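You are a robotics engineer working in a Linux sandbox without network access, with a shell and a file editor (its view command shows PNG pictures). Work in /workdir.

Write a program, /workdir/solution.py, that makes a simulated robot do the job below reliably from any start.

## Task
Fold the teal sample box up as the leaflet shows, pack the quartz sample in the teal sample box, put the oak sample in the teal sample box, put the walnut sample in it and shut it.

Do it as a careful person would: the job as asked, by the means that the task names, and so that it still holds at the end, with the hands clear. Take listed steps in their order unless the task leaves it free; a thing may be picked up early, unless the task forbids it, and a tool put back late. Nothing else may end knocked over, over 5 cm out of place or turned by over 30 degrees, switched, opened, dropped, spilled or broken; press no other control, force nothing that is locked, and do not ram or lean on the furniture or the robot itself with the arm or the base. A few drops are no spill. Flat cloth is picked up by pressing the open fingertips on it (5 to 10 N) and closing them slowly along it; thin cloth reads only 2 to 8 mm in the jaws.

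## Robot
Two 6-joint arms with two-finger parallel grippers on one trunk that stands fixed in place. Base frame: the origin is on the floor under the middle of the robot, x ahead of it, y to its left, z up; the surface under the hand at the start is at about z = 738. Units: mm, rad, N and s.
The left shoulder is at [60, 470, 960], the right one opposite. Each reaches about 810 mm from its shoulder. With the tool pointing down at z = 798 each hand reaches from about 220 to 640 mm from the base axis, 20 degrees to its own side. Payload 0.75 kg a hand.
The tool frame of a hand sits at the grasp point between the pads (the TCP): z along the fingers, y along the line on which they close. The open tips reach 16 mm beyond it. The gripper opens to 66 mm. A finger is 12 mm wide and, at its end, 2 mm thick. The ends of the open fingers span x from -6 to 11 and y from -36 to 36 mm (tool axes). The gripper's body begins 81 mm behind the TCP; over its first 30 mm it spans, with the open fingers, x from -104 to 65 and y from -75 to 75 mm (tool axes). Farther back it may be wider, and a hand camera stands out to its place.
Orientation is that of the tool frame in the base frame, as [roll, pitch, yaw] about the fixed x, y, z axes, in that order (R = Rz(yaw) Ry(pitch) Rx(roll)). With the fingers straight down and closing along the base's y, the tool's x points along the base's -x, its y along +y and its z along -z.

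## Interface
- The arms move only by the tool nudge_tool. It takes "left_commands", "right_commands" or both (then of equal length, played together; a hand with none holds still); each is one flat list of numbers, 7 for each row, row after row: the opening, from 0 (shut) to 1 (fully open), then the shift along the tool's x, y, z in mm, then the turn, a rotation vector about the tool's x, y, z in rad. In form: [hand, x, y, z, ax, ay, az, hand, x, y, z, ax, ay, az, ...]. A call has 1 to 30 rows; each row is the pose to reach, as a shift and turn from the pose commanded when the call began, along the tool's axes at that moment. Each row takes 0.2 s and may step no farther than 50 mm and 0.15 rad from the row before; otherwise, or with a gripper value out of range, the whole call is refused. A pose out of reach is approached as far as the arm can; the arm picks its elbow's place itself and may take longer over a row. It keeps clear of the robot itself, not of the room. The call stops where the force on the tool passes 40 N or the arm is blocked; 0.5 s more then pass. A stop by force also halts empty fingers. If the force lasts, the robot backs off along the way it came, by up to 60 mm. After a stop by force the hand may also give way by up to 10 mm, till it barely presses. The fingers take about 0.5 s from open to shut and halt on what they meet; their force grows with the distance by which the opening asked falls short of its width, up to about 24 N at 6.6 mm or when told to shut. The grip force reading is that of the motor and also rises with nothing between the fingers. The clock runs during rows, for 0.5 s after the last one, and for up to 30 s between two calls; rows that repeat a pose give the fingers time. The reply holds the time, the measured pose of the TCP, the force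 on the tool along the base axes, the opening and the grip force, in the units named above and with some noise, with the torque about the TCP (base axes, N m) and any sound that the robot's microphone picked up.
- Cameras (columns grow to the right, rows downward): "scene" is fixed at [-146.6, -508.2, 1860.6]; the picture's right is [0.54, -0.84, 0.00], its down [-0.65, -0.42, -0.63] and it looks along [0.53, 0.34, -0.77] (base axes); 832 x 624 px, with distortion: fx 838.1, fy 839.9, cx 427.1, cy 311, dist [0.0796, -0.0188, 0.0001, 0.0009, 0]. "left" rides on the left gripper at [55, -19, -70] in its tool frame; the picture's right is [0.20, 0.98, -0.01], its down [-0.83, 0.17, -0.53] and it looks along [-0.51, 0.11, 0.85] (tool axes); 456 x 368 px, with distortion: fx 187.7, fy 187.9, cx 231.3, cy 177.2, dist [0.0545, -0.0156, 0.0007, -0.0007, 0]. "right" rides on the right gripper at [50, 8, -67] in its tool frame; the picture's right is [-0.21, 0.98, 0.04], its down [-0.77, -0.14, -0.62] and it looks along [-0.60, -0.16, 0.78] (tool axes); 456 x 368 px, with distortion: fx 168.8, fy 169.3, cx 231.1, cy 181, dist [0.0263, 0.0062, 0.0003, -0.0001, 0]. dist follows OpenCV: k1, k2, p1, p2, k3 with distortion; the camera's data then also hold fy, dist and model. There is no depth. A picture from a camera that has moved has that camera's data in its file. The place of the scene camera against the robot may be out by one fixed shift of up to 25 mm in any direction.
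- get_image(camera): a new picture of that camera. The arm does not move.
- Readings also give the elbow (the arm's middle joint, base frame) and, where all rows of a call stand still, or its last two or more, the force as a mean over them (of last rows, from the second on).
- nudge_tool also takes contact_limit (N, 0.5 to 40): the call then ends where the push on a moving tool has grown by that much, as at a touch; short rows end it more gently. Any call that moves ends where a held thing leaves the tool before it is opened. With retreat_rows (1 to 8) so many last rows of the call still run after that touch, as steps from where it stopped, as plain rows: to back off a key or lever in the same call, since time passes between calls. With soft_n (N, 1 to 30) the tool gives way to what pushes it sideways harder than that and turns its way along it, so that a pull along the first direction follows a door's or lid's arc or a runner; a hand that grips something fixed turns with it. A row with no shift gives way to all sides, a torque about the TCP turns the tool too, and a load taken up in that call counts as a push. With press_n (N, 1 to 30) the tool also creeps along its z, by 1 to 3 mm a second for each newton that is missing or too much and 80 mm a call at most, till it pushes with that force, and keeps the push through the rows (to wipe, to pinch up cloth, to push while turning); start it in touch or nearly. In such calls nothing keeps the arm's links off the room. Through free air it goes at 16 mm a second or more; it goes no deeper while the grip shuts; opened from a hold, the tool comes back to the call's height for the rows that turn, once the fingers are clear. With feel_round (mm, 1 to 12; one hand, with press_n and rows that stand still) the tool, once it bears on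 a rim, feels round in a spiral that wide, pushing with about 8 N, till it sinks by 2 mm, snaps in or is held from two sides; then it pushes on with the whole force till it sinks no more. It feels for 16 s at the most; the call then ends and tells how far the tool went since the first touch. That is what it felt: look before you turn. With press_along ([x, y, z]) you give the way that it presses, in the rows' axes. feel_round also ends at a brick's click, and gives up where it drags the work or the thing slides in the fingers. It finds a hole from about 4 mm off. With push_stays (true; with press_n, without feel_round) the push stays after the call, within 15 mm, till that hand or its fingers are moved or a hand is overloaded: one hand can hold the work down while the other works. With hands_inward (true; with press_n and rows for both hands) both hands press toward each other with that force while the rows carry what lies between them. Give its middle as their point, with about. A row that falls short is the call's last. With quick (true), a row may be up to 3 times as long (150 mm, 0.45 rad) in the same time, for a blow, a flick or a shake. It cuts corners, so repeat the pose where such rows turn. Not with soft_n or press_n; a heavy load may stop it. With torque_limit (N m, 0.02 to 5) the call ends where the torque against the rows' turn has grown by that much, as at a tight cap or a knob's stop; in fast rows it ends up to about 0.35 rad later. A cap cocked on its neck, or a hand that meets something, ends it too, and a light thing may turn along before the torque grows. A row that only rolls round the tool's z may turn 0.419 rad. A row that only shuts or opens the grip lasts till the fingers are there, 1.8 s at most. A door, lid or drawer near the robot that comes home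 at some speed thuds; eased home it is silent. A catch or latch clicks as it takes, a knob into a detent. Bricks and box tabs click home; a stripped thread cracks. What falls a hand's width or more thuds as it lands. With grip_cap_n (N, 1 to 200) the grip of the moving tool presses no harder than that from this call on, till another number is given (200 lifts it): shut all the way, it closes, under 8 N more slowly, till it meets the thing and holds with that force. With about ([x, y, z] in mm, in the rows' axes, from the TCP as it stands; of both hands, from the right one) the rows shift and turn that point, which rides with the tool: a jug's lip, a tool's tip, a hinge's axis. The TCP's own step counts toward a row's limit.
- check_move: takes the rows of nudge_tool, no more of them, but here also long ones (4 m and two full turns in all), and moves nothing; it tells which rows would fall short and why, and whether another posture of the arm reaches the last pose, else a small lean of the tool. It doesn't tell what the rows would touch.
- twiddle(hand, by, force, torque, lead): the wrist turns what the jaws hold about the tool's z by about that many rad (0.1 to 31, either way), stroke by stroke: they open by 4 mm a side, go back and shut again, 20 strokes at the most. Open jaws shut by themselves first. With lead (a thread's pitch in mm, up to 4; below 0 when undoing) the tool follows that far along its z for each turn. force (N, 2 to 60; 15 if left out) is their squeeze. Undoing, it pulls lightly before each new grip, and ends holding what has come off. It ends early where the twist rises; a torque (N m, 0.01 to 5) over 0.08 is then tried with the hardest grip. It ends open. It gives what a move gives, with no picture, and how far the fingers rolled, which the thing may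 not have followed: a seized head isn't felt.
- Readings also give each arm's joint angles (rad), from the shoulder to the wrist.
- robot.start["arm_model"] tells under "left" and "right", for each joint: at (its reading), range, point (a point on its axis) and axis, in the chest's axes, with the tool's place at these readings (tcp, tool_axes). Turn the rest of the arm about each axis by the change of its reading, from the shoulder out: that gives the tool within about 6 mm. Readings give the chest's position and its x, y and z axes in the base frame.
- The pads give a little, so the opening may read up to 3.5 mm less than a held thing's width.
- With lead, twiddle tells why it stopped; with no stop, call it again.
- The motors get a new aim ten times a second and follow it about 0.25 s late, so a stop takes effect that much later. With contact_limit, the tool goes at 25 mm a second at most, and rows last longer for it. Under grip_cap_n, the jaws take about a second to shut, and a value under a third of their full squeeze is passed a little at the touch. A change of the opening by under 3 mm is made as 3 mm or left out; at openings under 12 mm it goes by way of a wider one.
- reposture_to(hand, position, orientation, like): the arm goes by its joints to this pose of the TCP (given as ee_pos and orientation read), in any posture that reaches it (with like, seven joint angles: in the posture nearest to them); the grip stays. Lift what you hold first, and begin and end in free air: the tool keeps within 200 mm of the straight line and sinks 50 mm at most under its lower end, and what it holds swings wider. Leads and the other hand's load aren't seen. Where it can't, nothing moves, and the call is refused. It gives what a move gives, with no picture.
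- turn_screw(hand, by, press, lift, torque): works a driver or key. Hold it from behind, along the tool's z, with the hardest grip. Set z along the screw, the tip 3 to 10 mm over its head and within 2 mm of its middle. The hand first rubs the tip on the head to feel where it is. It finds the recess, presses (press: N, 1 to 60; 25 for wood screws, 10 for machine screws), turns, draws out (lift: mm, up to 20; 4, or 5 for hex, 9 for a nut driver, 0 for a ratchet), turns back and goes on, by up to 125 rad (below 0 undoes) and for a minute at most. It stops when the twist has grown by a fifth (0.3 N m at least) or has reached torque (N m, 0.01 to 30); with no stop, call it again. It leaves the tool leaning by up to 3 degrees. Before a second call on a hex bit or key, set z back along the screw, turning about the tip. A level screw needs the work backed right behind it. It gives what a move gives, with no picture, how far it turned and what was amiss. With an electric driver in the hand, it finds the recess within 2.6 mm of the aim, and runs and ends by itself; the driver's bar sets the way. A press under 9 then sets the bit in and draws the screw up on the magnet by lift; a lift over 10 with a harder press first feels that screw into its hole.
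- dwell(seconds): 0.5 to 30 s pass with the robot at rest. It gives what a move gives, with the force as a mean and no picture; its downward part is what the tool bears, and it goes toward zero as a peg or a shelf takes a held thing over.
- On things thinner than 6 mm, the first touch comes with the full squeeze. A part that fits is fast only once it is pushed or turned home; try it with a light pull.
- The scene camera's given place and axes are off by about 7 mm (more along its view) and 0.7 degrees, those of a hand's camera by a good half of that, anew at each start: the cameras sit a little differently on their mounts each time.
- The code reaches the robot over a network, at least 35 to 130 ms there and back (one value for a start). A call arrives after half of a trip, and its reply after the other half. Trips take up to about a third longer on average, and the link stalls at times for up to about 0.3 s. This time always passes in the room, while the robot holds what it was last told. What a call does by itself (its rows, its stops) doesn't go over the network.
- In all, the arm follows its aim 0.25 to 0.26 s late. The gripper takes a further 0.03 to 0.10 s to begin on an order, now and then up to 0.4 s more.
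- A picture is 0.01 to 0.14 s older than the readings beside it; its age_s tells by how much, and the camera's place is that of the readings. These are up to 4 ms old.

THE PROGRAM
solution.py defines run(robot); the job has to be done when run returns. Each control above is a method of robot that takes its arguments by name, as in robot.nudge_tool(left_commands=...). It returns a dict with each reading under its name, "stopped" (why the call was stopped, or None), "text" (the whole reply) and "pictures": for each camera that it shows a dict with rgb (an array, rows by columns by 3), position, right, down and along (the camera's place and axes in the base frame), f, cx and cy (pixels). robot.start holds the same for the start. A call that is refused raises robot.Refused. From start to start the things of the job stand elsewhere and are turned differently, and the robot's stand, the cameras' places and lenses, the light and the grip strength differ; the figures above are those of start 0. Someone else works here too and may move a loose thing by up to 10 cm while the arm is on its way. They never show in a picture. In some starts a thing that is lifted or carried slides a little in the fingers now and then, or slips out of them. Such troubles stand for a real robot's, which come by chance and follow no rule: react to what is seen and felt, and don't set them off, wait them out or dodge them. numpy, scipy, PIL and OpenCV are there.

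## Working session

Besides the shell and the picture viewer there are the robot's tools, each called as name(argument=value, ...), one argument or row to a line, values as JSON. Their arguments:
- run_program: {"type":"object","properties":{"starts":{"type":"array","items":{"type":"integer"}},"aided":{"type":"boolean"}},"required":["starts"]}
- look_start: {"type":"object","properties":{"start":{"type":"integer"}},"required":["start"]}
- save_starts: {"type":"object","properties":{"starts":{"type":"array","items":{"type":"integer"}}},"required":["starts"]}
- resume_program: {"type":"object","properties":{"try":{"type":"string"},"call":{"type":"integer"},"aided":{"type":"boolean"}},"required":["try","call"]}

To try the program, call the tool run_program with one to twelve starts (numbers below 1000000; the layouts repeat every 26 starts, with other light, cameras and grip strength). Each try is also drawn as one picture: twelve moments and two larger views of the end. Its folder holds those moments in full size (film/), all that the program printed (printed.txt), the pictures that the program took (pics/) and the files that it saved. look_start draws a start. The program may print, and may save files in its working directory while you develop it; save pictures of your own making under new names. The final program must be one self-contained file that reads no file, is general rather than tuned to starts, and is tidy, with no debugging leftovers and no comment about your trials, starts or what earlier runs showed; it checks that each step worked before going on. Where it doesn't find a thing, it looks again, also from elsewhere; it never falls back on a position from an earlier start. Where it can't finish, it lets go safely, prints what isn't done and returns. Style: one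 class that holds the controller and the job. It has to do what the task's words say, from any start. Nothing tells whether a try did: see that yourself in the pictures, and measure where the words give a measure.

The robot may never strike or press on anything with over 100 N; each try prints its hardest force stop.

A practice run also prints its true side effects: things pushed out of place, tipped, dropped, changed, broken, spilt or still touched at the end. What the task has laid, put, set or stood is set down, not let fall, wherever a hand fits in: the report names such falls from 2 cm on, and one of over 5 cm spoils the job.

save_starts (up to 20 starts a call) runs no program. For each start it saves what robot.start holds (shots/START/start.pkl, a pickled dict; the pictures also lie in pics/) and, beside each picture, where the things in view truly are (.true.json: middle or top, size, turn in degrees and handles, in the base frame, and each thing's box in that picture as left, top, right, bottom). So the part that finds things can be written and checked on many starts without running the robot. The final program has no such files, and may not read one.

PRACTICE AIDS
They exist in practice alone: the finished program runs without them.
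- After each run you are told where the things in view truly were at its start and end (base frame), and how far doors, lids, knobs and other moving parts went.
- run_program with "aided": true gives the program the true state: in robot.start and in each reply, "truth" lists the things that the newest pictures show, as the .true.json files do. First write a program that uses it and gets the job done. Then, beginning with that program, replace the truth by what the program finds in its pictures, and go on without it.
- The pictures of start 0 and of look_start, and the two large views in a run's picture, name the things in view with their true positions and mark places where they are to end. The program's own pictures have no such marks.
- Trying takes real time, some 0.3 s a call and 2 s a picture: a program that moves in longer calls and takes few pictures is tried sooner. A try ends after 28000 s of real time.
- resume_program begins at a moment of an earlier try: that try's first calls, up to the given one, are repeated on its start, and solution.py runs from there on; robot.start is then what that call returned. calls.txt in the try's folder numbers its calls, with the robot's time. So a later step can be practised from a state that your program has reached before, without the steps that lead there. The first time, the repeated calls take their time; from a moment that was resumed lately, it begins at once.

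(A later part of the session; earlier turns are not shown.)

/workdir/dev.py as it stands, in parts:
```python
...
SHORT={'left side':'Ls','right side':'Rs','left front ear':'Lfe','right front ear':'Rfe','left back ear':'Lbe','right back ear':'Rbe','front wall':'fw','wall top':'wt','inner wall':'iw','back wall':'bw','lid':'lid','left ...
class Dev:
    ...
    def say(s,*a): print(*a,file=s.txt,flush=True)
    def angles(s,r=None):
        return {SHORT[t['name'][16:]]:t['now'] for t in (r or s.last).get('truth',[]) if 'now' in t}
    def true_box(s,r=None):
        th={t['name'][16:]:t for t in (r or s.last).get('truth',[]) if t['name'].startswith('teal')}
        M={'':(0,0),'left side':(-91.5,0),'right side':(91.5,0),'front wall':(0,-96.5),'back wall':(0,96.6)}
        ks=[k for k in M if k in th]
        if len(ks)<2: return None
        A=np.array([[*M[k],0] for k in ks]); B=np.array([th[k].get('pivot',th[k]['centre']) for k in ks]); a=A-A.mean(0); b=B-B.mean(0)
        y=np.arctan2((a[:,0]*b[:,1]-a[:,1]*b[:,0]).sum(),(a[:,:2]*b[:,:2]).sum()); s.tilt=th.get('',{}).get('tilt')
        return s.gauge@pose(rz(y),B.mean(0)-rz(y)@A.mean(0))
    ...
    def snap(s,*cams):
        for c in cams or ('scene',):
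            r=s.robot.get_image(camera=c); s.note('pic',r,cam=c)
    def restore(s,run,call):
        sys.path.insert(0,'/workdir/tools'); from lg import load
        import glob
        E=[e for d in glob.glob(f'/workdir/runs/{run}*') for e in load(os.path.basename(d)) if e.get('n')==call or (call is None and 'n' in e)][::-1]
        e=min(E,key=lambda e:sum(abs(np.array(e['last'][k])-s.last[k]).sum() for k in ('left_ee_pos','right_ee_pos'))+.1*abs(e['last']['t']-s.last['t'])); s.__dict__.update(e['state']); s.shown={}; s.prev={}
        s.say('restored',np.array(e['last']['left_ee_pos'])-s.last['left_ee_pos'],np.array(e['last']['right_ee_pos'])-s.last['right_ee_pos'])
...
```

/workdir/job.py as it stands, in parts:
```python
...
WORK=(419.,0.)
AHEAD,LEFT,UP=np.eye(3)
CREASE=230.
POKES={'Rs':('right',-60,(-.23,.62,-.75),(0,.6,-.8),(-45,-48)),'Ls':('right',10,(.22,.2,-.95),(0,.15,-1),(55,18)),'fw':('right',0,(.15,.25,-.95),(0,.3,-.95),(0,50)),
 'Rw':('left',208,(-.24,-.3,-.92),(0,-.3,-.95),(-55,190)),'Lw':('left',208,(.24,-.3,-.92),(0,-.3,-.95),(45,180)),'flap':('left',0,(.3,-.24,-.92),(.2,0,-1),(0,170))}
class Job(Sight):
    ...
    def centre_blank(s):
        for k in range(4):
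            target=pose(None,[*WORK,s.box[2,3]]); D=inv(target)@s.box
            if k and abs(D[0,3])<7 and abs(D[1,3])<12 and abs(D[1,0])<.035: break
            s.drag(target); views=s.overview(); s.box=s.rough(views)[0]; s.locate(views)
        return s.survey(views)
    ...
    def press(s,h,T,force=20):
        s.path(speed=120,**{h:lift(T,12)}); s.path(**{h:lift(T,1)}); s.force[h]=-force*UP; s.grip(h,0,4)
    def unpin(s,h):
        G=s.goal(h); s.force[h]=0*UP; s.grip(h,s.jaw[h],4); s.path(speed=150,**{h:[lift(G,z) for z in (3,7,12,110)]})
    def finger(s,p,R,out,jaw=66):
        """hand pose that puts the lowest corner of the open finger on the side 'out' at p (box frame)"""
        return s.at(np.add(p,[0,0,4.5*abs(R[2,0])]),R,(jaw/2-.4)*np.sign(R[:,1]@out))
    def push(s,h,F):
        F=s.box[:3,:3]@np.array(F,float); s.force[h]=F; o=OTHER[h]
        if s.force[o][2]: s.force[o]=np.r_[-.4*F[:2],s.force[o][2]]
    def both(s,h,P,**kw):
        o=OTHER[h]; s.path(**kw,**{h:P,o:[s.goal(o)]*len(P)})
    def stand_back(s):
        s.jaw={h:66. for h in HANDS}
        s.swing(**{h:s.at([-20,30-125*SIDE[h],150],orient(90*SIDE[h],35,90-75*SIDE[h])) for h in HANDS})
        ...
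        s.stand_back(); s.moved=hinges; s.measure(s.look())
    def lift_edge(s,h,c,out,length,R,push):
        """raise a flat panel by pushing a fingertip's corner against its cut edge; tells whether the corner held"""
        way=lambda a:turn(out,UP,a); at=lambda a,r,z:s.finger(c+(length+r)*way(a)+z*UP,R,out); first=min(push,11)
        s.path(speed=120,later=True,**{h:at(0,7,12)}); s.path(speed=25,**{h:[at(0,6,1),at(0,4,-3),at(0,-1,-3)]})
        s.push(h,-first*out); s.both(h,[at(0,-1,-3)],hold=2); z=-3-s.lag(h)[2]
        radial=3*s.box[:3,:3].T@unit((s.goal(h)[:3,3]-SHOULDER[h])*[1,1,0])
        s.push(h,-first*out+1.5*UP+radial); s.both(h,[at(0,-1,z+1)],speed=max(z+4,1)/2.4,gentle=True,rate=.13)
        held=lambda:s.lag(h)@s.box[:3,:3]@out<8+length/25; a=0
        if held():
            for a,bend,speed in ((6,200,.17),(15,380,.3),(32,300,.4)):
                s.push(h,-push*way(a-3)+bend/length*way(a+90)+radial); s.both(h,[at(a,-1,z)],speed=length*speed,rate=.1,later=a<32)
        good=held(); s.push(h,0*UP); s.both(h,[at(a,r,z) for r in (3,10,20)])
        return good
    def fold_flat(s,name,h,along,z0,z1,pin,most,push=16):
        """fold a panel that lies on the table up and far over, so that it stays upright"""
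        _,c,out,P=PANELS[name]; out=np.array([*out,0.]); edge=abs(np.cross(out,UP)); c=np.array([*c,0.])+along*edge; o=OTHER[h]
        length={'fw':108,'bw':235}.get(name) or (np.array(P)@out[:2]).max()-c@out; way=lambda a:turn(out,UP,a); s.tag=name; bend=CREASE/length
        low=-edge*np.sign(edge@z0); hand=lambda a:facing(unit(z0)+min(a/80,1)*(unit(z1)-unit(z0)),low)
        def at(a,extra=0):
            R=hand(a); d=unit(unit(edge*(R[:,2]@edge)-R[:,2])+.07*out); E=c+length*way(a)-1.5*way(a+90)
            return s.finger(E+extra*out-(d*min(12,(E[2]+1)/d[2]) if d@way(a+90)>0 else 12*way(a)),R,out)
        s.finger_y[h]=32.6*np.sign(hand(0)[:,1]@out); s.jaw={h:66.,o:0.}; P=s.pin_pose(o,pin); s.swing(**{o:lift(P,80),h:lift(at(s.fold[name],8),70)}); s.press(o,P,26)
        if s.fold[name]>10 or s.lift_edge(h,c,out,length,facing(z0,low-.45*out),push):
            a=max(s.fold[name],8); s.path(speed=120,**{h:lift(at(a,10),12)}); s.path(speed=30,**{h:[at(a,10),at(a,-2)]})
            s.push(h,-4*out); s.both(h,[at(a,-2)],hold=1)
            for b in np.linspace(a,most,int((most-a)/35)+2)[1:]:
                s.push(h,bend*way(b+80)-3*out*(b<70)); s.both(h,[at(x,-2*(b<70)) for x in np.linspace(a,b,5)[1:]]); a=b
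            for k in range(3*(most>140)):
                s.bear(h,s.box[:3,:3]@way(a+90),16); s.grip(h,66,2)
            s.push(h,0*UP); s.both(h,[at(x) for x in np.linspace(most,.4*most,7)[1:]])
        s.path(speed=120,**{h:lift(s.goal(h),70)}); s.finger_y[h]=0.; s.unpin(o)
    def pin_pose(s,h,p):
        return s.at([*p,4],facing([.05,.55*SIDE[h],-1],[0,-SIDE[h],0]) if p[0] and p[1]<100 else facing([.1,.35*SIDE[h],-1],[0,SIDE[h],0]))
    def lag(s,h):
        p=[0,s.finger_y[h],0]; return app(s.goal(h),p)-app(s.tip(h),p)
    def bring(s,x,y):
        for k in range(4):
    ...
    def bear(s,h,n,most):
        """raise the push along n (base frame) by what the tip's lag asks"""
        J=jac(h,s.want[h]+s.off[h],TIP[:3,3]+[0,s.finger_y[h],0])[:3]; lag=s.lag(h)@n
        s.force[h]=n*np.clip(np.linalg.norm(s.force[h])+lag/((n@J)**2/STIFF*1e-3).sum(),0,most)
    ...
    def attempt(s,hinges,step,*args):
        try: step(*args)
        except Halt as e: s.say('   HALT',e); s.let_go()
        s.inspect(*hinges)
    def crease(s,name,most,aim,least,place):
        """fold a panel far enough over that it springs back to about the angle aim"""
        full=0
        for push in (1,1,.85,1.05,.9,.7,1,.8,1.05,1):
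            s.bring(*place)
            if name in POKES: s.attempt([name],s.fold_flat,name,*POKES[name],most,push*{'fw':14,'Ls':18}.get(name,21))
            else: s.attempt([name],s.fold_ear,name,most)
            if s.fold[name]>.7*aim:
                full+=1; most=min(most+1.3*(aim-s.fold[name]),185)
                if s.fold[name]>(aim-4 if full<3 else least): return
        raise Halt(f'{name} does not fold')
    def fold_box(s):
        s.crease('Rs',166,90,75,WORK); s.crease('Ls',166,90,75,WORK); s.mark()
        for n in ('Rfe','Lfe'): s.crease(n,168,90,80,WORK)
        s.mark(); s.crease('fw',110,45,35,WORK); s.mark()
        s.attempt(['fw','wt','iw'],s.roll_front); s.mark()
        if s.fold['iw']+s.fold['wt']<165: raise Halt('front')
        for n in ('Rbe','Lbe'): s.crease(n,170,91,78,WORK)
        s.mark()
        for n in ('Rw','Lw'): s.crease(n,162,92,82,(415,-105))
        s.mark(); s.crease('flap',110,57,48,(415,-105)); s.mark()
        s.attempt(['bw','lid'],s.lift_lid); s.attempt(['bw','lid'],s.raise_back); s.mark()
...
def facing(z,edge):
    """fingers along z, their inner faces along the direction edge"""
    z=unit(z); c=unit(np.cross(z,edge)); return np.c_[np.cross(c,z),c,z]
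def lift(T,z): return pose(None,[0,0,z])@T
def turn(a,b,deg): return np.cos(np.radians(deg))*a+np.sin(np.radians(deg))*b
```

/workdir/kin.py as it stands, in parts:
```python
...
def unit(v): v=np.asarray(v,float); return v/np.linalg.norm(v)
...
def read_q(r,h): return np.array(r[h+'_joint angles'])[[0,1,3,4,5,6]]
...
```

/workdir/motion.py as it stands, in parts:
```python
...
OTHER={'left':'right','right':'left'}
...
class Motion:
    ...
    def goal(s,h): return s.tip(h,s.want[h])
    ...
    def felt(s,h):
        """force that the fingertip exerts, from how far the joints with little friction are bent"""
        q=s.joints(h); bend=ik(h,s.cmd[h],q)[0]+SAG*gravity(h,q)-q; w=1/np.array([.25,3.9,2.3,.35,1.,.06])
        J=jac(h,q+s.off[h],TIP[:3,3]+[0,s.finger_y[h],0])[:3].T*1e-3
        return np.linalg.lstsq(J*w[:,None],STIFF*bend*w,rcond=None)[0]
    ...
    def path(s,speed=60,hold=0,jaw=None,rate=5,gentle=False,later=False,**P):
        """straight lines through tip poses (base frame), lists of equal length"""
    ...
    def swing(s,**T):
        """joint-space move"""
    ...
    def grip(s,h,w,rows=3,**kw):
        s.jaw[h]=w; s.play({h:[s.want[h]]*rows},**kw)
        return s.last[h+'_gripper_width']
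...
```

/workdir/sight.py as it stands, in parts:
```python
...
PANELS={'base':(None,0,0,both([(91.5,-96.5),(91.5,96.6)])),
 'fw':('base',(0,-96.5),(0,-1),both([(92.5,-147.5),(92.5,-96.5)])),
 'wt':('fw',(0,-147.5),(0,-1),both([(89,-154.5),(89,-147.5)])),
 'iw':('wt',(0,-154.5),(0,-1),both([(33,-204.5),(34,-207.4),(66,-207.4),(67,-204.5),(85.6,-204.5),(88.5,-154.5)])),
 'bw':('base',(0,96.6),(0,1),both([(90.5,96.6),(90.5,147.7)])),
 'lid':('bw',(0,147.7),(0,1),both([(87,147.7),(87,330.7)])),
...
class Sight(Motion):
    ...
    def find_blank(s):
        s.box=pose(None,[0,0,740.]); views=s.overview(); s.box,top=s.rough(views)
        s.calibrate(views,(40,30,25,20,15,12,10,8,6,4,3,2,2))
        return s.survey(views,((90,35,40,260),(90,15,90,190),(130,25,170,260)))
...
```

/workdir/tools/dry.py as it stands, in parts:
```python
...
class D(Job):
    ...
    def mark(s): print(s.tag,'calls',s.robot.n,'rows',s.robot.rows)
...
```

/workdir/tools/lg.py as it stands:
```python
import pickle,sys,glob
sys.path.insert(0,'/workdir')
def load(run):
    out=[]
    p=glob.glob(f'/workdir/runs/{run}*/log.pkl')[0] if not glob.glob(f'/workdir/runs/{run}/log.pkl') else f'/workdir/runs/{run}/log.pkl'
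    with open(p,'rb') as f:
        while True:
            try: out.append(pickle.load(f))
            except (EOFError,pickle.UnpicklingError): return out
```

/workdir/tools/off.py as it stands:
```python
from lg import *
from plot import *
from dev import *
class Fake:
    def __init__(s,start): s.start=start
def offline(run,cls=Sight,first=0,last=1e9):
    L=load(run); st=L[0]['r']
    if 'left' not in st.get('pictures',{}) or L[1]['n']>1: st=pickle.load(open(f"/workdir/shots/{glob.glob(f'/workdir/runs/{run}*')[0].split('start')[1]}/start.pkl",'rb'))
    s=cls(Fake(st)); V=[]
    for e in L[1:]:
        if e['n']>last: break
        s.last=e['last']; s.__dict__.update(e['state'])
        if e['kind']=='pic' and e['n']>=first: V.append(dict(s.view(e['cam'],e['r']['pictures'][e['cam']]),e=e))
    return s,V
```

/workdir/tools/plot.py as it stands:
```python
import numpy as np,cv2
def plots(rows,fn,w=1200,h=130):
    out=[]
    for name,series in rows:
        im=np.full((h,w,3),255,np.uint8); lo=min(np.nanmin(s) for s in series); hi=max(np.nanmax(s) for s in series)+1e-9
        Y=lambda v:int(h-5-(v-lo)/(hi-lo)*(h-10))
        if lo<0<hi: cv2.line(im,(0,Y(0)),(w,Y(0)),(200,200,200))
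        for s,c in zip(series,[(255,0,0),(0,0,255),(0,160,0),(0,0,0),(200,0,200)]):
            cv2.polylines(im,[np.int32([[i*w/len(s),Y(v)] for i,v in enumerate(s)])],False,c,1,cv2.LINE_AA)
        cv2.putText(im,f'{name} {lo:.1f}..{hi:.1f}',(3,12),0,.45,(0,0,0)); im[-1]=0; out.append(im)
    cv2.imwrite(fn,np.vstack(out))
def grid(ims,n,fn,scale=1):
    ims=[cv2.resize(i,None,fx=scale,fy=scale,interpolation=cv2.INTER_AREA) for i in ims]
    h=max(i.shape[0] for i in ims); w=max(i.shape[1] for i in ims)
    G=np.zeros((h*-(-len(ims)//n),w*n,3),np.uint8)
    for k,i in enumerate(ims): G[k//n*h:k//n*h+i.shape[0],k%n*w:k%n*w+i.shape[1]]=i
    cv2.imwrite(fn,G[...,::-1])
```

```bash
cd /workdir && cat > solution.py <<'E'
import sys; sys.path.insert(0,'/workdir')
from dev import *
@guarded
def run(s):
  s.restore('070_start1',58); s.quiet=True; s.snap('scene')
  for name,h,along,pin,roll in (('Ls','right',10,(55,18),(0,.21,0)),('Rs','right',-60,(-45,-48),(0,.55,0)),('Lw','left',208,(45,180),(0,-.3,0)),('Rw','left',208,(-55,190),(0,-.3,0)),('flap','left',0,(0,170),(.3,0,0))):
    _,c,out,P=PANELS[name]; out=np.array([*out,0.]); edge=abs(np.cross(out,UP)); c=np.array([*c,0.])+along*edge; o=OTHER[h]; length=(np.array(P)@out[:2]).max()-c@out; way=lambda a:turn(out,UP,a)
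    R=facing(-out*.11+roll-UP,-unit(roll)-.12*out)
    at=lambda R,a,r,z:s.finger(c+(length+r)*way(a)+z*UP,R,out); s.box=s.true_box()
    s.finger_y[h]=32.6*np.sign(R[:,1]@out); s.jaw={h:66.,o:0.}; P=s.pin_pose(o,pin); s.swing(**{o:lift(P,80),h:at(R,0,8,70)}); s.press(o,P,26)
    def rep(): return ' %.1f/%.1f,%.0f(%.1f)'%(s.angles().get(name,-9),-s.felt(h)@out,s.felt(h)[2],s.lag(h)@out)
    log=f'   > {name} yz{abs(R[2,1]):.2f}:'
    try:
            s.path(speed=120,later=True,**{h:at(R,0,7,12)}); s.path(speed=25,**{h:[at(R,0,6,1),at(R,0,4,-3),at(R,0,-1,-3)]})
            s.push(h,-11*out); s.both(h,[at(R,0,-1,-3)],hold=2); z=-3-s.lag(h)[2]; log+=' x%.1f z%.1f yz%.2f'%(s.lag(h)@out,z,abs(s.tip(h)[2,1]))
            log+=rep()
            s.push(h,-11*out+1.5*UP); s.both(h,[at(R,0,-1,z+1)],speed=max(z+4,1)/2.4,gentle=True,rate=.13); log+=rep()
            for a in (6,9,12,15,18,22,27,33):
                s.push(h,-11*out+3.5*UP); s.both(h,[at(R,a,-1,z)],speed=9,rate=.1); log+=rep()
            s.push(h,0*UP); s.both(h,[at(R,25,r,z) for r in (3,10,20)])
    except Halt as e: log+=str(e)[:60]; s.push(h,0*UP); s.path(**{h:lift(s.goal(h),20)})
    s.say(log+rep())
    s.path(speed=120,**{h:lift(s.goal(h),70)}); s.finger_y[h]=0.; s.unpin(o); s.stand_back(); s.snap('scene')
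E
```

```text
(no output)
```

resume_program(
  try="070_start1",
  call=58,
  aided=true,
)

```text
start 1: the program ran to its end; ended at 159 s after 40 calls; force stops 1, the hardest at 40 N; side effects: none; picture: runs/073_start1/film.png
truly, at the start (base frame, mm): teal sample box middle [433.0, 4.0, 744.0], turned 10.0 degrees; quartz sample middle [353.0, -285.0, 752.0], turned 177.0 degrees; teal sample box inside top [433.0, 6.0, 745.0], turned 10.0 degrees; oak sample middle [490.0, -388.0, 752.0], turned 115.0 degrees; walnut sample middle [369.0, -420.0, 752.0], turned -111.0 degrees; teal sample box left side middle [317.0, -16.0, 744.0], turned to 0.0 degrees (shut 90.0, open 0.0); teal sample box left back ear middle [296.0, 104.0, 744.0], turned to 0.0 degrees (shut 90.0, open 0.0); teal sample box back wall middle [412.0, 125.0, 744.0], turned to -0.0 degrees (shut 90.0, open 0.0); teal sample box left front ear middle [339.0, -137.0, 744.0], turned to -0.0 degrees (shut 90.0, open 0.0); teal sample box front wall middle [454.0, -116.0, 744.0], turned to -0.0 degrees (shut 90.0, open 0.0); teal sample box right side middle [548.0, 25.0, 744.0], turned to 0.0 degrees (shut 90.0, open 0.0); teal sample box wall top middle [459.0, -145.0, 744.0], turned to -0.0 degrees (shut 90.0, open 0.0); teal sample box right back ear middle [527.0, 144.0, 744.0], turned to 0.0 degrees (shut 90.0, open 0.0); teal sample box left lid wing middle [285.0, 225.0, 744.0], turned to 0.0 degrees (shut 90.0, open 0.0); teal sample box lid middle [391.0, 240.0, 744.0], turned to 0.0 degrees (shut 90.0, open 0.0); teal sample box inner wall middle [464.0, -173.0, 744.0], turned to 0.0 degrees (shut 90.0, open 0.0)
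truly, at the end (base frame, mm): teal sample box middle [426.0, -10.0, 744.0], turned 1.0 degrees; quartz sample middle [353.0, -285.0, 752.0], turned 177.0 degrees; teal sample box inside top [426.0, -9.0, 745.0], turned 1.0 degrees; oak sample middle [490.0, -388.0, 752.0], turned 115.0 degrees; walnut sample middle [369.0, -420.0, 752.0], turned -111.0 degrees; teal sample box left lid wing middle [314.0, 230.0, 744.0], turned to 0.1 degrees (shut 90.0, open 0.0); teal sample box back wall middle [424.0, 112.0, 744.0], turned to -0.0 degrees (shut 90.0, open 0.0); teal sample box lid middle [421.0, 229.0, 744.0], turned to -0.0 degrees (shut 90.0, open 0.0); teal sample box left back ear middle [307.0, 109.0, 744.0], turned to 0.0 degrees (shut 90.0, open 0.0); teal sample box right lid wing middle [528.0, 235.0, 744.0], turned to 0.0 degrees (shut 90.0, open 0.0); teal sample box lid flap middle [419.0, 341.0, 744.0], turned to 0.0 degrees (shut 90.0, open 0.0); teal sample box right side middle [544.0, -8.0, 745.0], turned to 3.3 degrees (shut 90.0, open 0.0); teal sample box left side middle [309.0, -13.0, 744.0], turned to 0.0 degrees (shut 90.0, open 0.0); teal sample box front wall middle [429.0, -132.0, 744.0], turned to 0.0 degrees (shut 90.0, open 0.0); teal sample box right front ear middle [546.0, -130.0, 745.0], turned to 0.0 degrees (shut 90.0, open 0.0); teal sample box wall top middle [430.0, -161.0, 744.0], turned to 0.1 degrees (shut 90.0, open 0.0)
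truly, parts that move: teal sample box left side turns from 90 (shut) to 0 (open) degrees: 0 at the start, 0 to 0 on the way, 0 at the end; teal sample box left back ear turns from 90 (shut) to 0 (open) degrees: 0 at the start, 0 to 0 on the way, 0 at the end; teal sample box back wall turns from 90 (shut) to 0 (open) degrees: -0 at the start, -0 to -0 on the way, -0 at the end; teal sample box left front ear turns from 90 (shut) to 0 (open) degrees: -0 at the start, -0 to -0 on the way, 0 at the end; teal sample box front wall turns from 90 (shut) to 0 (open) degrees: -0 at the start, -0 to -0 on the way, 0 at the end; teal sample box right side turns from 90 (shut) to 0 (open) degrees: 0 at the start, 0 to 16.3 on the way, 3.3 at the end; teal sample box wall top turns from 90 (shut) to 0 (open) degrees: -0 at the start, -0 to 0.1 on the way, 0.1 at the end; teal sample box right back ear turns from 90 (shut) to 0 (open) degrees: 0 at the start, 0 to 0 on the way, 0 at the end
```

```bash
cd /workdir && cat runs/073*/log.txt | cut -c1-360
```

```text
restored [ 0.1 -0.2  0. ] [ 0.1  0.2 -0.1]
65  L(55 18 5.6|0 0 1|w0 F0 -1 -2) R(-109 14 5.4|0 0 3|w66 F0 1 -3) !stopped in row 3 (left hand): the force on the tool passed its limit at 40 N (the readings are from after the stop); the commanded pose is now the measured one
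   > Ls yz0.13:stopped in row 3 (left hand): the force on the tool passed i -0.0/-2.9,14(1.1)
   > Rs yz0.17: x-2.2 z0.3 yz0.14 -0.0/5.3,-9(-2.2) 0.0/14.0,-0(-1.9) 2.9/18.1,6(-1.8) 5.1/20.7,9(-2.2) 5.0/25.7,13(-2.5) 11.5/18.8,7(-2.3) 16.3/14.2,2(-2.4) 3.3/3.5,5(31.9) 3.3/2.4,3(30.6) 3.3/-0.1,-0(29.8) 3.3/1.8,1(-1.6)
9999 EXC Halt('right cannot reach [468. 176. 757.] [1.  1.2 0.8 0.1 0.1 2.5] 3.5') [('run', 10), ('press', 48), ('path', 136)]
```

```bash
cd /workdir/tools && cat > blk.py <<'E'
from off import *
import os
rows=[]
for d in sorted(glob.glob('/workdir/runs/06[5-9]_*')+glob.glob('/workdir/runs/07*')):
    L=load(os.path.basename(d)); prev=None
    for e in L[1:]:
        if e['kind']!='move': continue
        st=e['last']['stopped']
        err={h:np.linalg.norm(e['state']['cmd'][h][:3,3]-e['last'][h+'_ee_pos']) for h in HANDS}
        if st and 'blocked' in st and prev:
            h='right' if 'right hand' in st else 'left'; q=read_q(e['last'],h); J=jac(h,q,[4,0,16])[:3]
            print(os.path.basename(d),e['n'],st[11:18],'err before %.0f'%prev[1][h],'aim %.0f'%np.linalg.norm(J@(J.T@e['state']['pushing'][h]*1e-3/STIFF)),'moved %.1f'%np.linalg.norm(np.subtract(e['last'][h+'_ee_pos'],prev[0]['last'][h+'_ee_pos'])),'dt %.1f'%(e['last']['t']-prev[0]['last']['t']))
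        elif not st: rows.append((max(err.values()),max(prev[1].values()) if prev else 0,os.path.basename(d),e['n'],e['last']['t']-prev[0]['last']['t'] if prev else 0))
        prev=e,err
for r in sorted(rows)[::-1][:12]: print('%.0f %.0f %s %d %.1f'%r)
print()
for r in sorted(rows,key=lambda r:r[1]-r[0])[:8]: print('%.0f %.0f %s %d %.1f'%r)
E
python3 blk.py
```

```text
066_start11 138 row 3 ( err before 47 aim 0 moved 0.8 dt 1.0
067_start11 150 row 3 ( err before 9 aim 0 moved 1.2 dt 1.4
070_start0 86 row 9 ( err before 44 aim 94 moved 11.1 dt 2.4
070_start0 136 row 7 ( err before 46 aim 98 moved 8.0 dt 1.9
070_start0 221 row 8 ( err before 50 aim 82 moved 11.4 dt 2.1
070_start1 119 row 6 ( err before 58 aim 73 moved 13.6 dt 1.8
070_start1 135 row 9 ( err before 52 aim 74 moved 20.4 dt 2.2
070_start11 56 row 9 ( err before 46 aim 90 moved 10.9 dt 2.2
070_start11 72 row 8 ( err before 45 aim 92 moved 9.2 dt 2.1
070_start11 157 row 6 ( err before 61 aim 80 moved 12.9 dt 1.7
070_start11 187 row 6 ( err before 61 aim 80 moved 11.6 dt 1.7
070_start3 72 row 7 ( err before 47 aim 93 moved 6.5 dt 2.0
070_start3 188 row 7 ( err before 60 aim 79 moved 12.3 dt 1.8
070_start3 204 row 8 ( err before 54 aim 80 moved 16.9 dt 2.1
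86 85 068_start11 207 1.0
86 86 068_start11 208 0.9
86 86 068_start11 209 1.0
85 84 068_start11 206 1.0
84 84 067_start11 145 0.7
84 84 068_start11 182 0.8
84 86 068_start11 210 1.0
84 83 068_start11 205 0.9
84 83 068_start11 181 0.7
84 84 067_start11 144 0.8
84 82 068_start11 140 0.7
84 44 070_start1 66 3.1

47 6 066_start11 134 1.3
84 44 070_start1 66 3.1
43 5 071_start1 63 1.4
51 14 071_start1 128 1.3
42 6 073_start1 63 1.4
42 6 072_start1 63 1.3
73 38 068_start11 202 1.2
72 37 068_start11 137 1.1
```

```bash
cd /workdir
python3 - <<'E'
import re
s=open('job.py').read()
a=s.index('    def lift_edge'); b=s.index('    def lag(')
new='''    def lift_edge(s,h,c,out,length,R,push):
        """raise a flat panel by pushing a fingertip's corner against its cut edge; tells whether the corner held"""
        at=lambda a,r,z:s.finger(c+(length+r)*turn(out,UP,a)+z*UP,R,out)
        s.path(speed=120,later=True,**{h:at(0,9,14)}); s.path(speed=25,**{h:[at(0,8,1),at(0,5,-3),at(0,-1,-3)]})
        for F in (.6*push,push): s.push(h,-F*out); s.both(h,[at(0,-1,-3)],hold=2)
        lag=s.lag(h)@s.box[:3,:3]; r,z=-1-lag@out,-3-lag[2]; radial=3*unit((s.goal(h)[:3,3]-SHOULDER[h])*[1,1,0])@s.box[:3,:3]
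        s.push(h,-push*out+1.5*UP+radial); s.both(h,[at(0,r,z+1)],speed=max(z+4,abs(r+1),1)/2.2,gentle=True,rate=.13,later=True)
        for a,speed in ((6,.2),(16,.3),(32,.4)):
            s.push(h,-push*out+180/length*UP+radial); s.both(h,[at(a,r,z)],speed=length*speed,rate=.1,later=a<32)
        good=s.lag(h)@s.box[:3,:3]@out<10+length/15; s.say('   >',good,s.seen.get(s.tag))
        s.push(h,0*UP); s.both(h,[at(a,r,z+6*(not good)) for r in (3,12,25)],rate=7)
        return good
    def fold_flat(s,name,h,along,z0,z1,pin,push,most):
        """fold a panel that lies on the table up and far over, so that it stays upright"""
        _,c,out,P=PANELS[name]; out=np.array([*out,0.]); edge=abs(np.cross(out,UP)); c=np.array([*c,0.])+along*edge; o=OTHER[h]; way=lambda a:turn(out,UP,a); s.tag=name
        links={'fw':51,'wt':7,'iw':50} if name=='fw' else {name:(np.array(P)@out[:2]).max()-c@out}
        chord=sum(l*way(a) for l,a in zip(links.values(),np.cumsum([s.fold[n] for n in links])))
        length=np.linalg.norm(chord); a=np.degrees(np.arctan2(chord[2],chord@out)); bend=CREASE/length
        low=-edge*np.sign(edge@z0); hand=lambda a:facing(unit(z0)+min(a/80,1)*(unit(z1)-unit(z0)),low)
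        def at(a,extra=0):
            R=hand(a); d=unit(unit(edge*(R[:,2]@edge)-R[:,2])+.07*out); E=c+length*way(a)-1.5*way(a+90)
            return s.finger(E+extra*out-(d*min(12,(E[2]+1)/d[2]) if d@way(a+90)>0 else 12*way(a)),R,out)
        s.finger_y[h]=32.6*np.sign(hand(0)[:,1]@out); s.jaw={h:66.,o:0.}; P=s.pin_pose(o,pin); s.swing(**{o:lift(P,80),h:lift(at(a,8),70)}); s.press(o,P,22)
        poke=facing(edge*np.clip(edge@z0/-z0[2],-.55,.55)-.11*out-UP,low-.15*out)
        if chord[2]>10 or s.lift_edge(h,c,out,length,poke,push):
            a=max(a,9); s.path(speed=120,**{h:lift(at(a,10),12)}); s.path(speed=30,**{h:[at(a,10),at(a,-2)]})
            s.push(h,-5*out); s.both(h,[at(a,-2)],hold=1)
            for b in np.linspace(a,most,int((most-a)/35)+2)[1:]:
                s.push(h,bend*way(b+80)-4*out*(b<70)); s.both(h,[at(x,-2*(b<70)) for x in np.linspace(a,b,5)[1:]]); a=b
            for k in range(3*(most>140)):
                s.bear(h,s.box[:3,:3]@way(a+90),16); s.grip(h,66,2)
            s.push(h,0*UP); s.both(h,[at(x) for x in np.linspace(most,.4*most,7)[1:]])
        s.path(speed=120,**{h:lift(s.goal(h),70)}); s.finger_y[h]=0.; s.unpin(o)
    def pin_pose(s,h,p):
        return s.at([*p,4],facing([.05,.55*SIDE[h],-1],[0,-SIDE[h],0]) if p[0] and p[1]<100 else facing([.1,.35*SIDE[h],-1],[0,SIDE[h],0]))
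'''
s=s[:a]+new+s[b:]
s=s.replace("(0,.6,-.8),(-45,-48))","(0,.6,-.8),(-70,-48),16)").replace("(55,18))","(55,18),14)").replace("(0,.3,-.95),(0,50))","(0,.3,-.95),(0,50),9)").replace("(-55,190))","(-65,195),15)").replace("(45,180))","(55,190),14)").replace("(0,170))}","(0,160),14)}")
s=s.replace("np.r_[-.4*F[:2]","np.r_[-.55*F[:2]")
s=s.replace("for push in (1,1,.85,1.05,.9,.7,1,.8,1.05,1):","for push in (1,1,1.2,.85,1.1,.7,1.3,.9,1.2,1):")
s=s.replace("*POKES[name],most,push*{'fw':14,'Ls':18}.get(name,21))","*POKES[name][:-1],push*POKES[name][-1],most)")
s=s.replace("s.crease('Rs',166,90,75,WORK); s.crease('Ls',166,90,75,WORK)","s.crease('Rs',174,90,75,WORK); s.crease('Ls',168,90,75,WORK)").replace("for n in ('Rfe','Lfe'): s.crease(n,168,90,80,WORK)","s.crease('Rfe',168,90,80,WORK); s.crease('Lfe',173,90,80,WORK)")
open('job.py','w').write(s)
E
cat > solution.py <<'E'
import sys; sys.path.insert(0,'/workdir')
from dev import *
@guarded
def run(s):
    s.quiet=2
    s.find_blank(); s.centre_blank(); s.snap('scene'); s.gauge=s.box@inv(s.true_box()); s.mark()
    s.fold_box(); s.attempt(['bw','lid','flap'],s.shut_lid); s.mark()
E
cp solution.py chain.py; cat tools/dry.py; cd tools && python3 dry.py 2>&1 | tail -20
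```

```text
# dry.py: run solution-like steps against an ideal robot, to catch exceptions and reach problems
from off import *
import motion
class Ideal:
    def __init__(s,start):
        s.start=start; s.r=dict(start); s.job=None
    def nudge_tool(s,**k):
        j=s.job; r=dict(s.r,text='',stopped=None)
        for h in HANDS:
            q=j.want[h]; T=fk(h,q); r[h+'_joint angles']=list(np.insert(q,2,0)); r[h+'_ee_pos']=list(T[:3,3]); r[h+'_orientation']=list(Rot.from_matrix(T[:3,:3]).as_euler('xyz')); r[h+'_gripper_width']=j.jaw[h]
        s.n=getattr(s,'n',0)+1; s.rows=getattr(s,'rows',0)+len(next(iter(k.values())))//7
        return r
class D(Job):
    def say(s,*a): print(s.tag,*a)
    def mark(s): print(s.tag,'calls',s.robot.n,'rows',s.robot.rows)
    def inspect(s,*hinges):
        s.stand_back()
        for n in hinges: s.fold[n]={'flap':57,'fw':50,'bw':25,'lid':3}.get(n,90)
    def drag(s,target): super().drag(target); s.box=target
def make(k=0):
    R=Ideal(pickle.load(open(f'/workdir/shots/{k}/start.pkl','rb'))); s=R.job=D(R); s.fold={n:0. for n in PANELS}; s.box=pose(None,[*WORK,740]); s.floor=748; s.tag=''; return s
if __name__=='__main__':
    s=make(); s.stand_back(); s.fold_box(); s.attempt([],s.shut_lid); s.mark()
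Traceback (most recent call last):
  File "/workdir/tools/dry.py", line 23, in <module>
    s=make(); s.stand_back(); s.fold_box(); s.attempt([],s.shut_lid); s.mark()
                              ~~~~~~~~~~^^
  File "/workdir/job.py", line 166, in fold_box
    s.crease('Rs',174,90,75,WORK); s.crease('Ls',168,90,75,WORK); s.mark()
    ~~~~~~~~^^^^^^^^^^^^^^^^^^^^^
  File "/workdir/job.py", line 159, in crease
    if name in POKES: s.attempt([name],s.fold_flat,name,*POKES[name][:-1],push*POKES[name][-1],most)
                      ~~~~~~~~~^^^^^^^^^^^^^^^^^^^^^^^^^^^^^^^^^^^^^^^^^^^^^^^^^^^^^^^^^^^^^^^^^^^^^
  File "/workdir/job.py", line 151, in attempt
    try: step(*args)
         ~~~~^^^^^^^
  File "/workdir/job.py", line 88, in fold_flat
    if chord[2]>10 or s.lift_edge(h,c,out,length,poke,push):
                      ~~~~~~~~~~~^^^^^^^^^^^^^^^^^^^^^^^^^^
  File "/workdir/job.py", line 73, in lift_edge
    good=s.lag(h)@s.box[:3,:3]@out<10+length/15; s.say('   >',good,s.seen.get(s.tag))
                                                                   ^^^^^^
AttributeError: 'D' object has no attribute 'seen'
```

```bash
cd /workdir/tools && sed -i "s/^class D(Job):/class D(Job):\n    seen={}/" dry.py && python3 dry.py 2>&1 | tail -20
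```

```text
Rs    > True None
Ls    > True None
Ls calls 55 rows 395
Lfe calls 75 rows 575
fw    > True None
fw calls 95 rows 721
roll calls 140 rows 955
Lbe calls 160 rows 1133
Rw    > True None
Lw    > True None
Lw calls 221 rows 1566
flap    > True None
flap calls 241 rows 1693
bw calls 273 rows 2002
shut calls 284 rows 2093
shut calls 303 rows 2206
```

run_program(
  starts=[12,16,19,3],
  aided=true,
)

```text
start 12: the program ran to its end; ended at 578 s after 350 calls; force stops 0; side effects: none; picture: runs/074_start12/film.png
truly, at the start (base frame, mm): teal sample box middle [490.0, 8.0, 748.0], turned 21.0 degrees; quartz sample middle [359.0, -254.0, 756.0], turned -157.0 degrees; teal sample box inside top [489.0, 10.0, 749.0], turned 21.0 degrees; oak sample middle [351.0, -396.0, 756.0], turned 79.0 degrees; walnut sample middle [507.0, -323.0, 756.0], turned -31.0 degrees; teal sample box left back ear middle [337.0, 80.0, 748.0], turned to 0.0 degrees (shut 90.0, open 0.0); teal sample box left side middle [380.0, -34.0, 748.0], turned to 0.0 degrees (shut 90.0, open 0.0); teal sample box left front ear middle [424.0, -148.0, 748.0], turned to -0.0 degrees (shut 90.0, open 0.0); teal sample box left lid wing middle [302.0, 196.0, 748.0], turned to 0.0 degrees (shut 90.0, open 0.0); teal sample box back wall middle [446.0, 122.0, 748.0], turned to -0.0 degrees (shut 90.0, open 0.0); teal sample box lid middle [404.0, 232.0, 748.0], turned to 0.0 degrees (shut 90.0, open 0.0); teal sample box front wall middle [534.0, -106.0, 748.0], turned to -0.0 degrees (shut 90.0, open 0.0); teal sample box wall top middle [544.0, -133.0, 748.0], turned to -0.0 degrees (shut 90.0, open 0.0); teal sample box inner wall middle [554.0, -159.0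, 748.0], turned to 0.0 degrees (shut 90.0, open 0.0); teal sample box right back ear middle [555.0, 164.0, 748.0], turned to 0.0 degrees (shut 90.0, open 0.0); teal sample box right side middle [599.0, 50.0, 748.0], turned to 0.0 degrees (shut 90.0, open 0.0)
truly, at the end (base frame, mm): teal sample box middle [431.0, 4.0, 748.0], turned 3.0 degrees; quartz sample middle [359.0, -254.0, 756.0], turned -157.0 degrees; teal sample box inside top [431.0, 6.0, 749.0], turned 3.0 degrees; oak sample middle [351.0, -396.0, 756.0], turned 79.0 degrees; walnut sample middle [507.0, -323.0, 756.0], turned -31.0 degrees; teal sample box inner wall middle [435.0, -99.0, 804.0], turned to 48.7 degrees (shut 90.0, open 0.0); teal sample box wall top middle [436.0, -123.0, 791.0], turned to 56.8 degrees (shut 90.0, open 0.0); teal sample box left front ear middle [373.0, -92.0, 773.0], turned to 89.4 degrees (shut 90.0, open 0.0); teal sample box front wall middle [436.0, -108.0, 768.0], turned to 51.7 degrees (shut 90.0, open 0.0); teal sample box right front ear middle [497.0, -87.0, 773.0], turned to 88.8 degrees (shut 90.0, open 0.0); teal sample box left back ear middle [316.0, 114.0, 773.0], turned to -40.2 degrees (shut 90.0, open 0.0); teal sample box back wall middle [425.0, 126.0, 748.0], turned to -0.0 degrees (shut 90.0, open 0.0); teal sample box lid middle [420.0, 243.0, 748.0], turned to 0.0 degrees (shut 90.0, open 0.0); teal sample box left side middle [339.0, 0.0, 773.0], turned to 90.3 degrees (shut 90.0, open 0.0); teal sample box right back ear middle [532.0, 126.0, 773.0], turned to -31.9 degrees (shut 90.0, open 0.0); teal sample box left lid wing middle [313.0, 242.0, 748.0], turned to 0.1 degrees (shut 90.0, open 0.0)
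truly, parts that move: teal sample box left back ear turns from 90 (shut) to 0 (open) degrees: 0 at the start, -78.3 to 0 on the way, -40.2 at the end; teal sample box left side turns from 90 (shut) to 0 (open) degrees: 0 at the start, 0 to 161 on the way, 90.3 at the end; teal sample box left front ear turns from 90 (shut) to 0 (open) degrees: -0 at the start, -78.3 to 170.2 on the way, 89.4 at the end; teal sample box left lid wing turns from 90 (shut) to 0 (open) degrees: 0 at the start, 0 to 0.1 on the way, 0.1 at the end; teal sample box back wall turns from 90 (shut) to 0 (open) degrees: -0 at the start, -0.3 to 0.2 on the way, -0 at the end; teal sample box lid turns from 90 (shut) to 0 (open) degrees: 0 at the start, -0.2 to 0 on the way, 0 at the end; teal sample box front wall turns from 90 (shut) to 0 (open) degrees: -0 at the start, -0 to 90.6 on the way, 51.7 at the end; teal sample box wall top turns from 90 (shut) to 0 (open) degrees: -0 at the start, -0 to 97.7 on the way, 56.8 at the end

start 16: the program ran to its end; ended at 450 s after 262 calls; force stops 0; side effects: none; picture: runs/074_start16/film.png
truly, at the start (base frame, mm): teal sample box middle [502.0, -64.0, 743.0], turned 7.0 degrees; quartz sample middle [539.0, -488.0, 751.0], turned 2.0 degrees; teal sample box inside top [501.0, -62.0, 744.0], turned 7.0 degrees; oak sample middle [594.0, -328.0, 751.0], turned -125.0 degrees; walnut sample middle [464.0, -345.0, 751.0], turned 20.0 degrees; teal sample box left back ear middle [370.0, 42.0, 743.0], turned to 0.0 degrees (shut 90.0, open 0.0); teal sample box left side middle [385.0, -79.0, 743.0], turned to 0.0 degrees (shut 90.0, open 0.0); teal sample box left lid wing middle [364.0, 163.0, 743.0], turned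 to 0.0 degrees (shut 90.0, open 0.0); teal sample box back wall middle [486.0, 57.0, 743.0], turned to -0.0 degrees (shut 90.0, open 0.0); teal sample box left front ear middle [401.0, -200.0, 743.0], turned to -0.0 degrees (shut 90.0, open 0.0); teal sample box lid middle [471.0, 173.0, 743.0], turned to 0.0 degrees (shut 90.0, open 0.0); teal sample box front wall middle [517.0, -185.0, 743.0], turned to -0.0 degrees (shut 90.0, open 0.0); teal sample box inner wall middle [524.0, -242.0, 743.0], turned to 0.0 degrees (shut 90.0, open 0.0); teal sample box wall top middle [521.0, -214.0, 743.0], turned to -0.0 degrees (shut 90.0, open 0.0); teal sample box right back ear middle [602.0, 72.0, 743.0], turned to 0.0 degrees (shut 90.0, open 0.0); teal sample box right side middle [618.0, -49.0, 743.0], turned to 0.0 degrees (shut 90.0, open 0.0)
truly, at the end (base frame, mm): teal sample box middle [425.0, -10.0, 743.0], turned -1.0 degrees; quartz sample middle [539.0, -488.0, 751.0], turned 2.0 degrees; teal sample box inside top [425.0, -8.0, 744.0], turned -1.0 degrees; oak sample middle [594.0, -328.0, 751.0], turned -125.0 degrees; walnut sample middle [464.0, -345.0, 751.0], turned 20.0 degrees; teal sample box inner wall middle [422.0, -114.0, 801.0], turned to 43.8 degrees (shut 90.0, open 0.0); teal sample box wall top middle [422.0, -137.0, 786.0], turned to 56.4 degrees (shut 90.0, open 0.0); teal sample box left back ear middle [318.0, 107.0, 768.0], turned to -40.8 degrees (shut 90.0, open 0.0); teal sample box back wall middle [428.0, 112.0, 743.0], turned to 0.0 degrees (shut 90.0, open 0.0); teal sample box lid middle [431.0, 229.0, 743.0], turned to -0.0 degrees (shut 90.0, open 0.0); teal sample box left side middle [334.0, -8.0, 769.0], turned to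 90.2 degrees (shut 90.0, open 0.0); teal sample box left lid wing middle [324.0, 235.0, 743.0], turned to 0.2 degrees (shut 90.0, open 0.0); teal sample box right back ear middle [535.0, 104.0, 768.0], turned to -33.8 degrees (shut 90.0, open 0.0); teal sample box right side middle [516.0, -12.0, 769.0], turned to 90.0 degrees (shut 90.0, open 0.0); teal sample box right lid wing middle [538.0, 230.0, 743.0], turned to 0.5 degrees (shut 90.0, open 0.0); teal sample box lid flap middle [433.0, 342.0, 743.0], turned to 0.5 degrees (shut 90.0, open 0.0)
truly, parts that move: teal sample box left back ear turns from 90 (shut) to 0 (open) degrees: 0 at the start, -78.9 to 0 on the way, -40.8 at the end; teal sample box left side turns from 90 (shut) to 0 (open) degrees: 0 at the start, 0 to 161.2 on the way, 90.2 at the end; teal sample box left lid wing turns from 90 (shut) to 0 (open) degrees: 0 at the start, 0 to 0.2 on the way, 0.2 at the end; teal sample box back wall turns from 90 (shut) to 0 (open) degrees: -0 at the start, -0.1 to 1.2 on the way, 0 at the end; teal sample box left front ear turns from 90 (shut) to 0 (open) degrees: -0 at the start, -78.9 to 171.3 on the way, 89.4 at the end; teal sample box lid turns from 90 (shut) to 0 (open) degrees: 0 at the start, -0.2 to 1.5 on the way, -0 at the end; teal sample box front wall turns from 90 (shut) to 0 (open) degrees: -0 at the start, -0 to 90.6 on the way, 51.8 at the end; teal sample box inner wall turns from 90 (shut) to 0 (open) degrees: 0 at the start, -0.3 to 76.2 on the way, 43.8 at the end

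start 19: the program ran to its end; ended at 531 s after 302 calls; force stops 0; side effects: none; picture: runs/074_start19/film.png
truly, at the start (base frame, mm): teal sample box middle [288.0, -67.0, 750.0], turned 15.0 degrees; quartz sample middle [581.0, -213.0, 759.0], turned -159.0 degrees; teal sample box inside top [288.0, -65.0, 752.0], turned 15.0 degrees; oak sample middle [245.0, -330.0, 759.0], turned 161.0 degrees; walnut sample middle [474.0, -443.0, 759.0], turned 27.0 degrees; teal sample box right side middle [402.0, -37.0, 750.0], turned to 0.0 degrees (shut 90.0, open 0.0); teal sample box right back ear middle [370.0, 81.0, 750.0], turned to 0.0 degrees (shut 90.0, open 0.0); teal sample box back wall middle [257.0, 51.0, 750.0], turned to -0.0 degrees (shut 90.0, open 0.0); teal sample box right front ear middle [433.0, -156.0, 750.0], turned to -0.0 degrees (shut 90.0, open 0.0); teal sample box front wall middle [319.0, -185.0, 750.0], turned to -0.0 degrees (shut 90.0, open 0.0); teal sample box left side middle [175.0, -97.0, 750.0], turned to 0.0 degrees (shut 90.0, open 0.0); teal sample box right lid wing middle [330.0, 195.0, 750.0], turned to 0.0 degrees (shut 90.0, open 0.0); teal sample box wall top middle [327.0, -213.0, 750.0], turned to -0.0 degrees (shut 90.0, open 0.0); teal sample box lid middle [227.0, 165.0, 750.0], turned to 0.0 degrees (shut 90.0, open 0.0); teal sample box inner wall middle [334.0, -241.0, 750.0], turned to 0.0 degrees (shut 90.0, open 0.0); teal sample box left front ear middle [206.0, -215.0, 750.0], turned to -0.0 degrees (shut 90.0, open 0.0)
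truly, at the end (base frame, mm): teal sample box middle [415.0, 3.0, 750.0], turned 1.0 degrees; quartz sample middle [581.0, -213.0, 759.0], turned -159.0 degrees; teal sample box inside top [415.0, 4.0, 752.0], turned 1.0 degrees; oak sample middle [245.0, -330.0, 759.0], turned 161.0 degrees; walnut sample middle [474.0, -443.0, 759.0], turned 27.0 degrees; teal sample box inner wall middle [417.0, -102.0, 810.0], turned to 39.2 degrees (shut 90.0, open 0.0); teal sample box wall top middle [417.0, -124.0, 794.0], turned to 57.3 degrees (shut 90.0, open 0.0); teal sample box front wall middle [417.0, -110.0, 771.0], turned to 51.7 degrees (shut 90.0, open 0.0); teal sample box back wall middle [414.0, 125.0, 750.0], turned to 0.0 degrees (shut 90.0, open 0.0); teal sample box left back ear middle [305.0, 117.0, 776.0], turned to -40.4 degrees (shut 90.0, open 0.0); teal sample box lid middle [413.0, 242.0, 750.0], turned to -0.0 degrees (shut 90.0, open 0.0); teal sample box left side middle [324.0, 2.0, 776.0], turned to 90.4 degrees (shut 90.0, open 0.0); teal sample box right back ear middle [521.0, 121.0, 776.0], turned to -32.7 degrees (shut 90.0, open 0.0); teal sample box left lid wing middle [306.0, 244.0, 750.0], turned to 0.1 degrees (shut 90.0, open 0.0); teal sample box right side middle [507.0, 4.0, 776.0], turned to 90.1 degrees (shut 90.0, open 0.0); teal sample box right lid wing middle [520.0, 246.0, 750.0], turned to 0.0 degrees (shut 90.0, open 0.0)
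truly, parts that move: teal sample box right side turns from 90 (shut) to 0 (open) degrees: 0 at the start, 0 to 156.8 on the way, 90.1 at the end; teal sample box right back ear turns from 90 (shut) to 0 (open) degrees: 0 at the start, -64.9 to 0 on the way, -32.7 at the end; teal sample box back wall turns from 90 (shut) to 0 (open) degrees: -0 at the start, -0.1 to 0.1 on the way, 0 at the end; teal sample box right front ear turns from 90 (shut) to 0 (open) degrees: -0 at the start, -59.8 to 92.5 on the way, 88.9 at the end; teal sample box front wall turns from 90 (shut) to 0 (open) degrees: -0 at the start, -0 to 90.6 on the way, 51.7 at the end; teal sample box left side turns from 90 (shut) to 0 (open) degrees: 0 at the start, 0 to 161 on the way, 90.4 at the end; teal sample box right lid wing turns from 90 (shut) to 0 (open) degrees: 0 at the start, 0 to 0 on the way, 0 at the end; teal sample box wall top turns from 90 (shut) to 0 (open) degrees: -0 at the start, -0 to 98.2 on the way, 57.3 at the end

start 3: the program ran to its end; ended at 484 s after 289 calls; force stops 0; side effects: none; picture: runs/074_start3/film.png
truly, at the start (base frame, mm): teal sample box middle [519.0, -188.0, 743.0], turned -6.0 degrees; quartz sample middle [475.0, -613.0, 751.0], turned -165.0 degrees; teal sample box inside top [520.0, -186.0, 744.0], turned -6.0 degrees; oak sample middle [483.0, -448.0, 751.0], turned -161.0 degrees; walnut sample middle [234.0, -670.0, 751.0], turned 19.0 degrees; teal sample box left back ear middle [415.0, -55.0, 743.0], turned to 0.0 degrees (shut 90.0, open 0.0); teal sample box left side middle [403.0, -176.0, 743.0], turned to 0.0 degrees (shut 90.0, open 0.0); teal sample box left lid wing middle [437.0, 64.0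, 743.0], turned to 0.0 degrees (shut 90.0, open 0.0); teal sample box back wall middle [532.0, -66.0, 743.0], turned to -0.0 degrees (shut 90.0, open 0.0); teal sample box left front ear middle [391.0, -298.0, 743.0], turned to -0.0 degrees (shut 90.0, open 0.0); teal sample box lid middle [543.0, 50.0, 743.0], turned to 0.0 degrees (shut 90.0, open 0.0); teal sample box inner wall middle [502.0, -367.0, 743.0], turned to 0.0 degrees (shut 90.0, open 0.0); teal sample box wall top middle [505.0, -338.0, 743.0], turned to -0.0 degrees (shut 90.0, open 0.0); teal sample box front wall middle [507.0, -310.0, 743.0], turned to -0.0 degrees (shut 90.0, open 0.0); teal sample box lid flap middle [554.0, 162.0, 743.0], turned to 0.0 degrees (shut 90.0, open 0.0); teal sample box right back ear middle [648.0, -78.0, 743.0], turned to 0.0 degrees (shut 90.0, open 0.0)
truly, at the end (base frame, mm): teal sample box middle [440.0, -10.0, 743.0], turned -1.0 degrees; quartz sample middle [475.0, -613.0, 751.0], turned -165.0 degrees; teal sample box inside top [440.0, -8.0, 744.0], turned -1.0 degrees; oak sample middle [483.0, -448.0, 751.0], turned -161.0 degrees; walnut sample middle [234.0, -670.0, 751.0], turned 19.0 degrees; teal sample box inner wall middle [438.0, -115.0, 802.0], turned to 42.3 degrees (shut 90.0, open 0.0); teal sample box wall top middle [438.0, -137.0, 786.0], turned to 56.2 degrees (shut 90.0, open 0.0); teal sample box left front ear middle [376.0, -103.0, 768.0], turned to 88.4 degrees (shut 90.0, open 0.0); teal sample box front wall middle [438.0, -123.0, 763.0], turned to 51.4 degrees (shut 90.0, open 0.0); teal sample box right front ear middle [501.0, -105.0, 768.0], turned to 87.9 degrees (shut 90.0, open 0.0); teal sample box left back ear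 middle [332.0, 107.0, 768.0], turned to -39.5 degrees (shut 90.0, open 0.0); teal sample box lid middle [444.0, 229.0, 743.0], turned to 0.0 degrees (shut 90.0, open 0.0); teal sample box back wall middle [442.0, 112.0, 743.0], turned to -0.1 degrees (shut 90.0, open 0.0); teal sample box left side middle [348.0, -8.0, 768.0], turned to 89.5 degrees (shut 90.0, open 0.0); teal sample box left lid wing middle [337.0, 234.0, 743.0], turned to 0.1 degrees (shut 90.0, open 0.0); teal sample box right side middle [531.0, -11.0, 768.0], turned to 90.2 degrees (shut 90.0, open 0.0)
truly, parts that move: teal sample box left back ear turns from 90 (shut) to 0 (open) degrees: 0 at the start, -77.8 to 0 on the way, -39.5 at the end; teal sample box left side turns from 90 (shut) to 0 (open) degrees: 0 at the start, 0 to 160.9 on the way, 89.5 at the end; teal sample box left lid wing turns from 90 (shut) to 0 (open) degrees: 0 at the start, 0 to 0.1 on the way, 0.1 at the end; teal sample box back wall turns from 90 (shut) to 0 (open) degrees: -0 at the start, -0.1 to 1.1 on the way, -0.1 at the end; teal sample box left front ear turns from 90 (shut) to 0 (open) degrees: -0 at the start, -77.8 to 167.5 on the way, 88.4 at the end; teal sample box lid turns from 90 (shut) to 0 (open) degrees: 0 at the start, -0.2 to 1.4 on the way, 0 at the end; teal sample box inner wall turns from 90 (shut) to 0 (open) degrees: 0 at the start, -0.4 to 74.2 on the way, 42.3 at the end; teal sample box wall top turns from 90 (shut) to 0 (open) degrees: -0 at the start, -0 to 97.6 on the way, 56.2 at the end
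```

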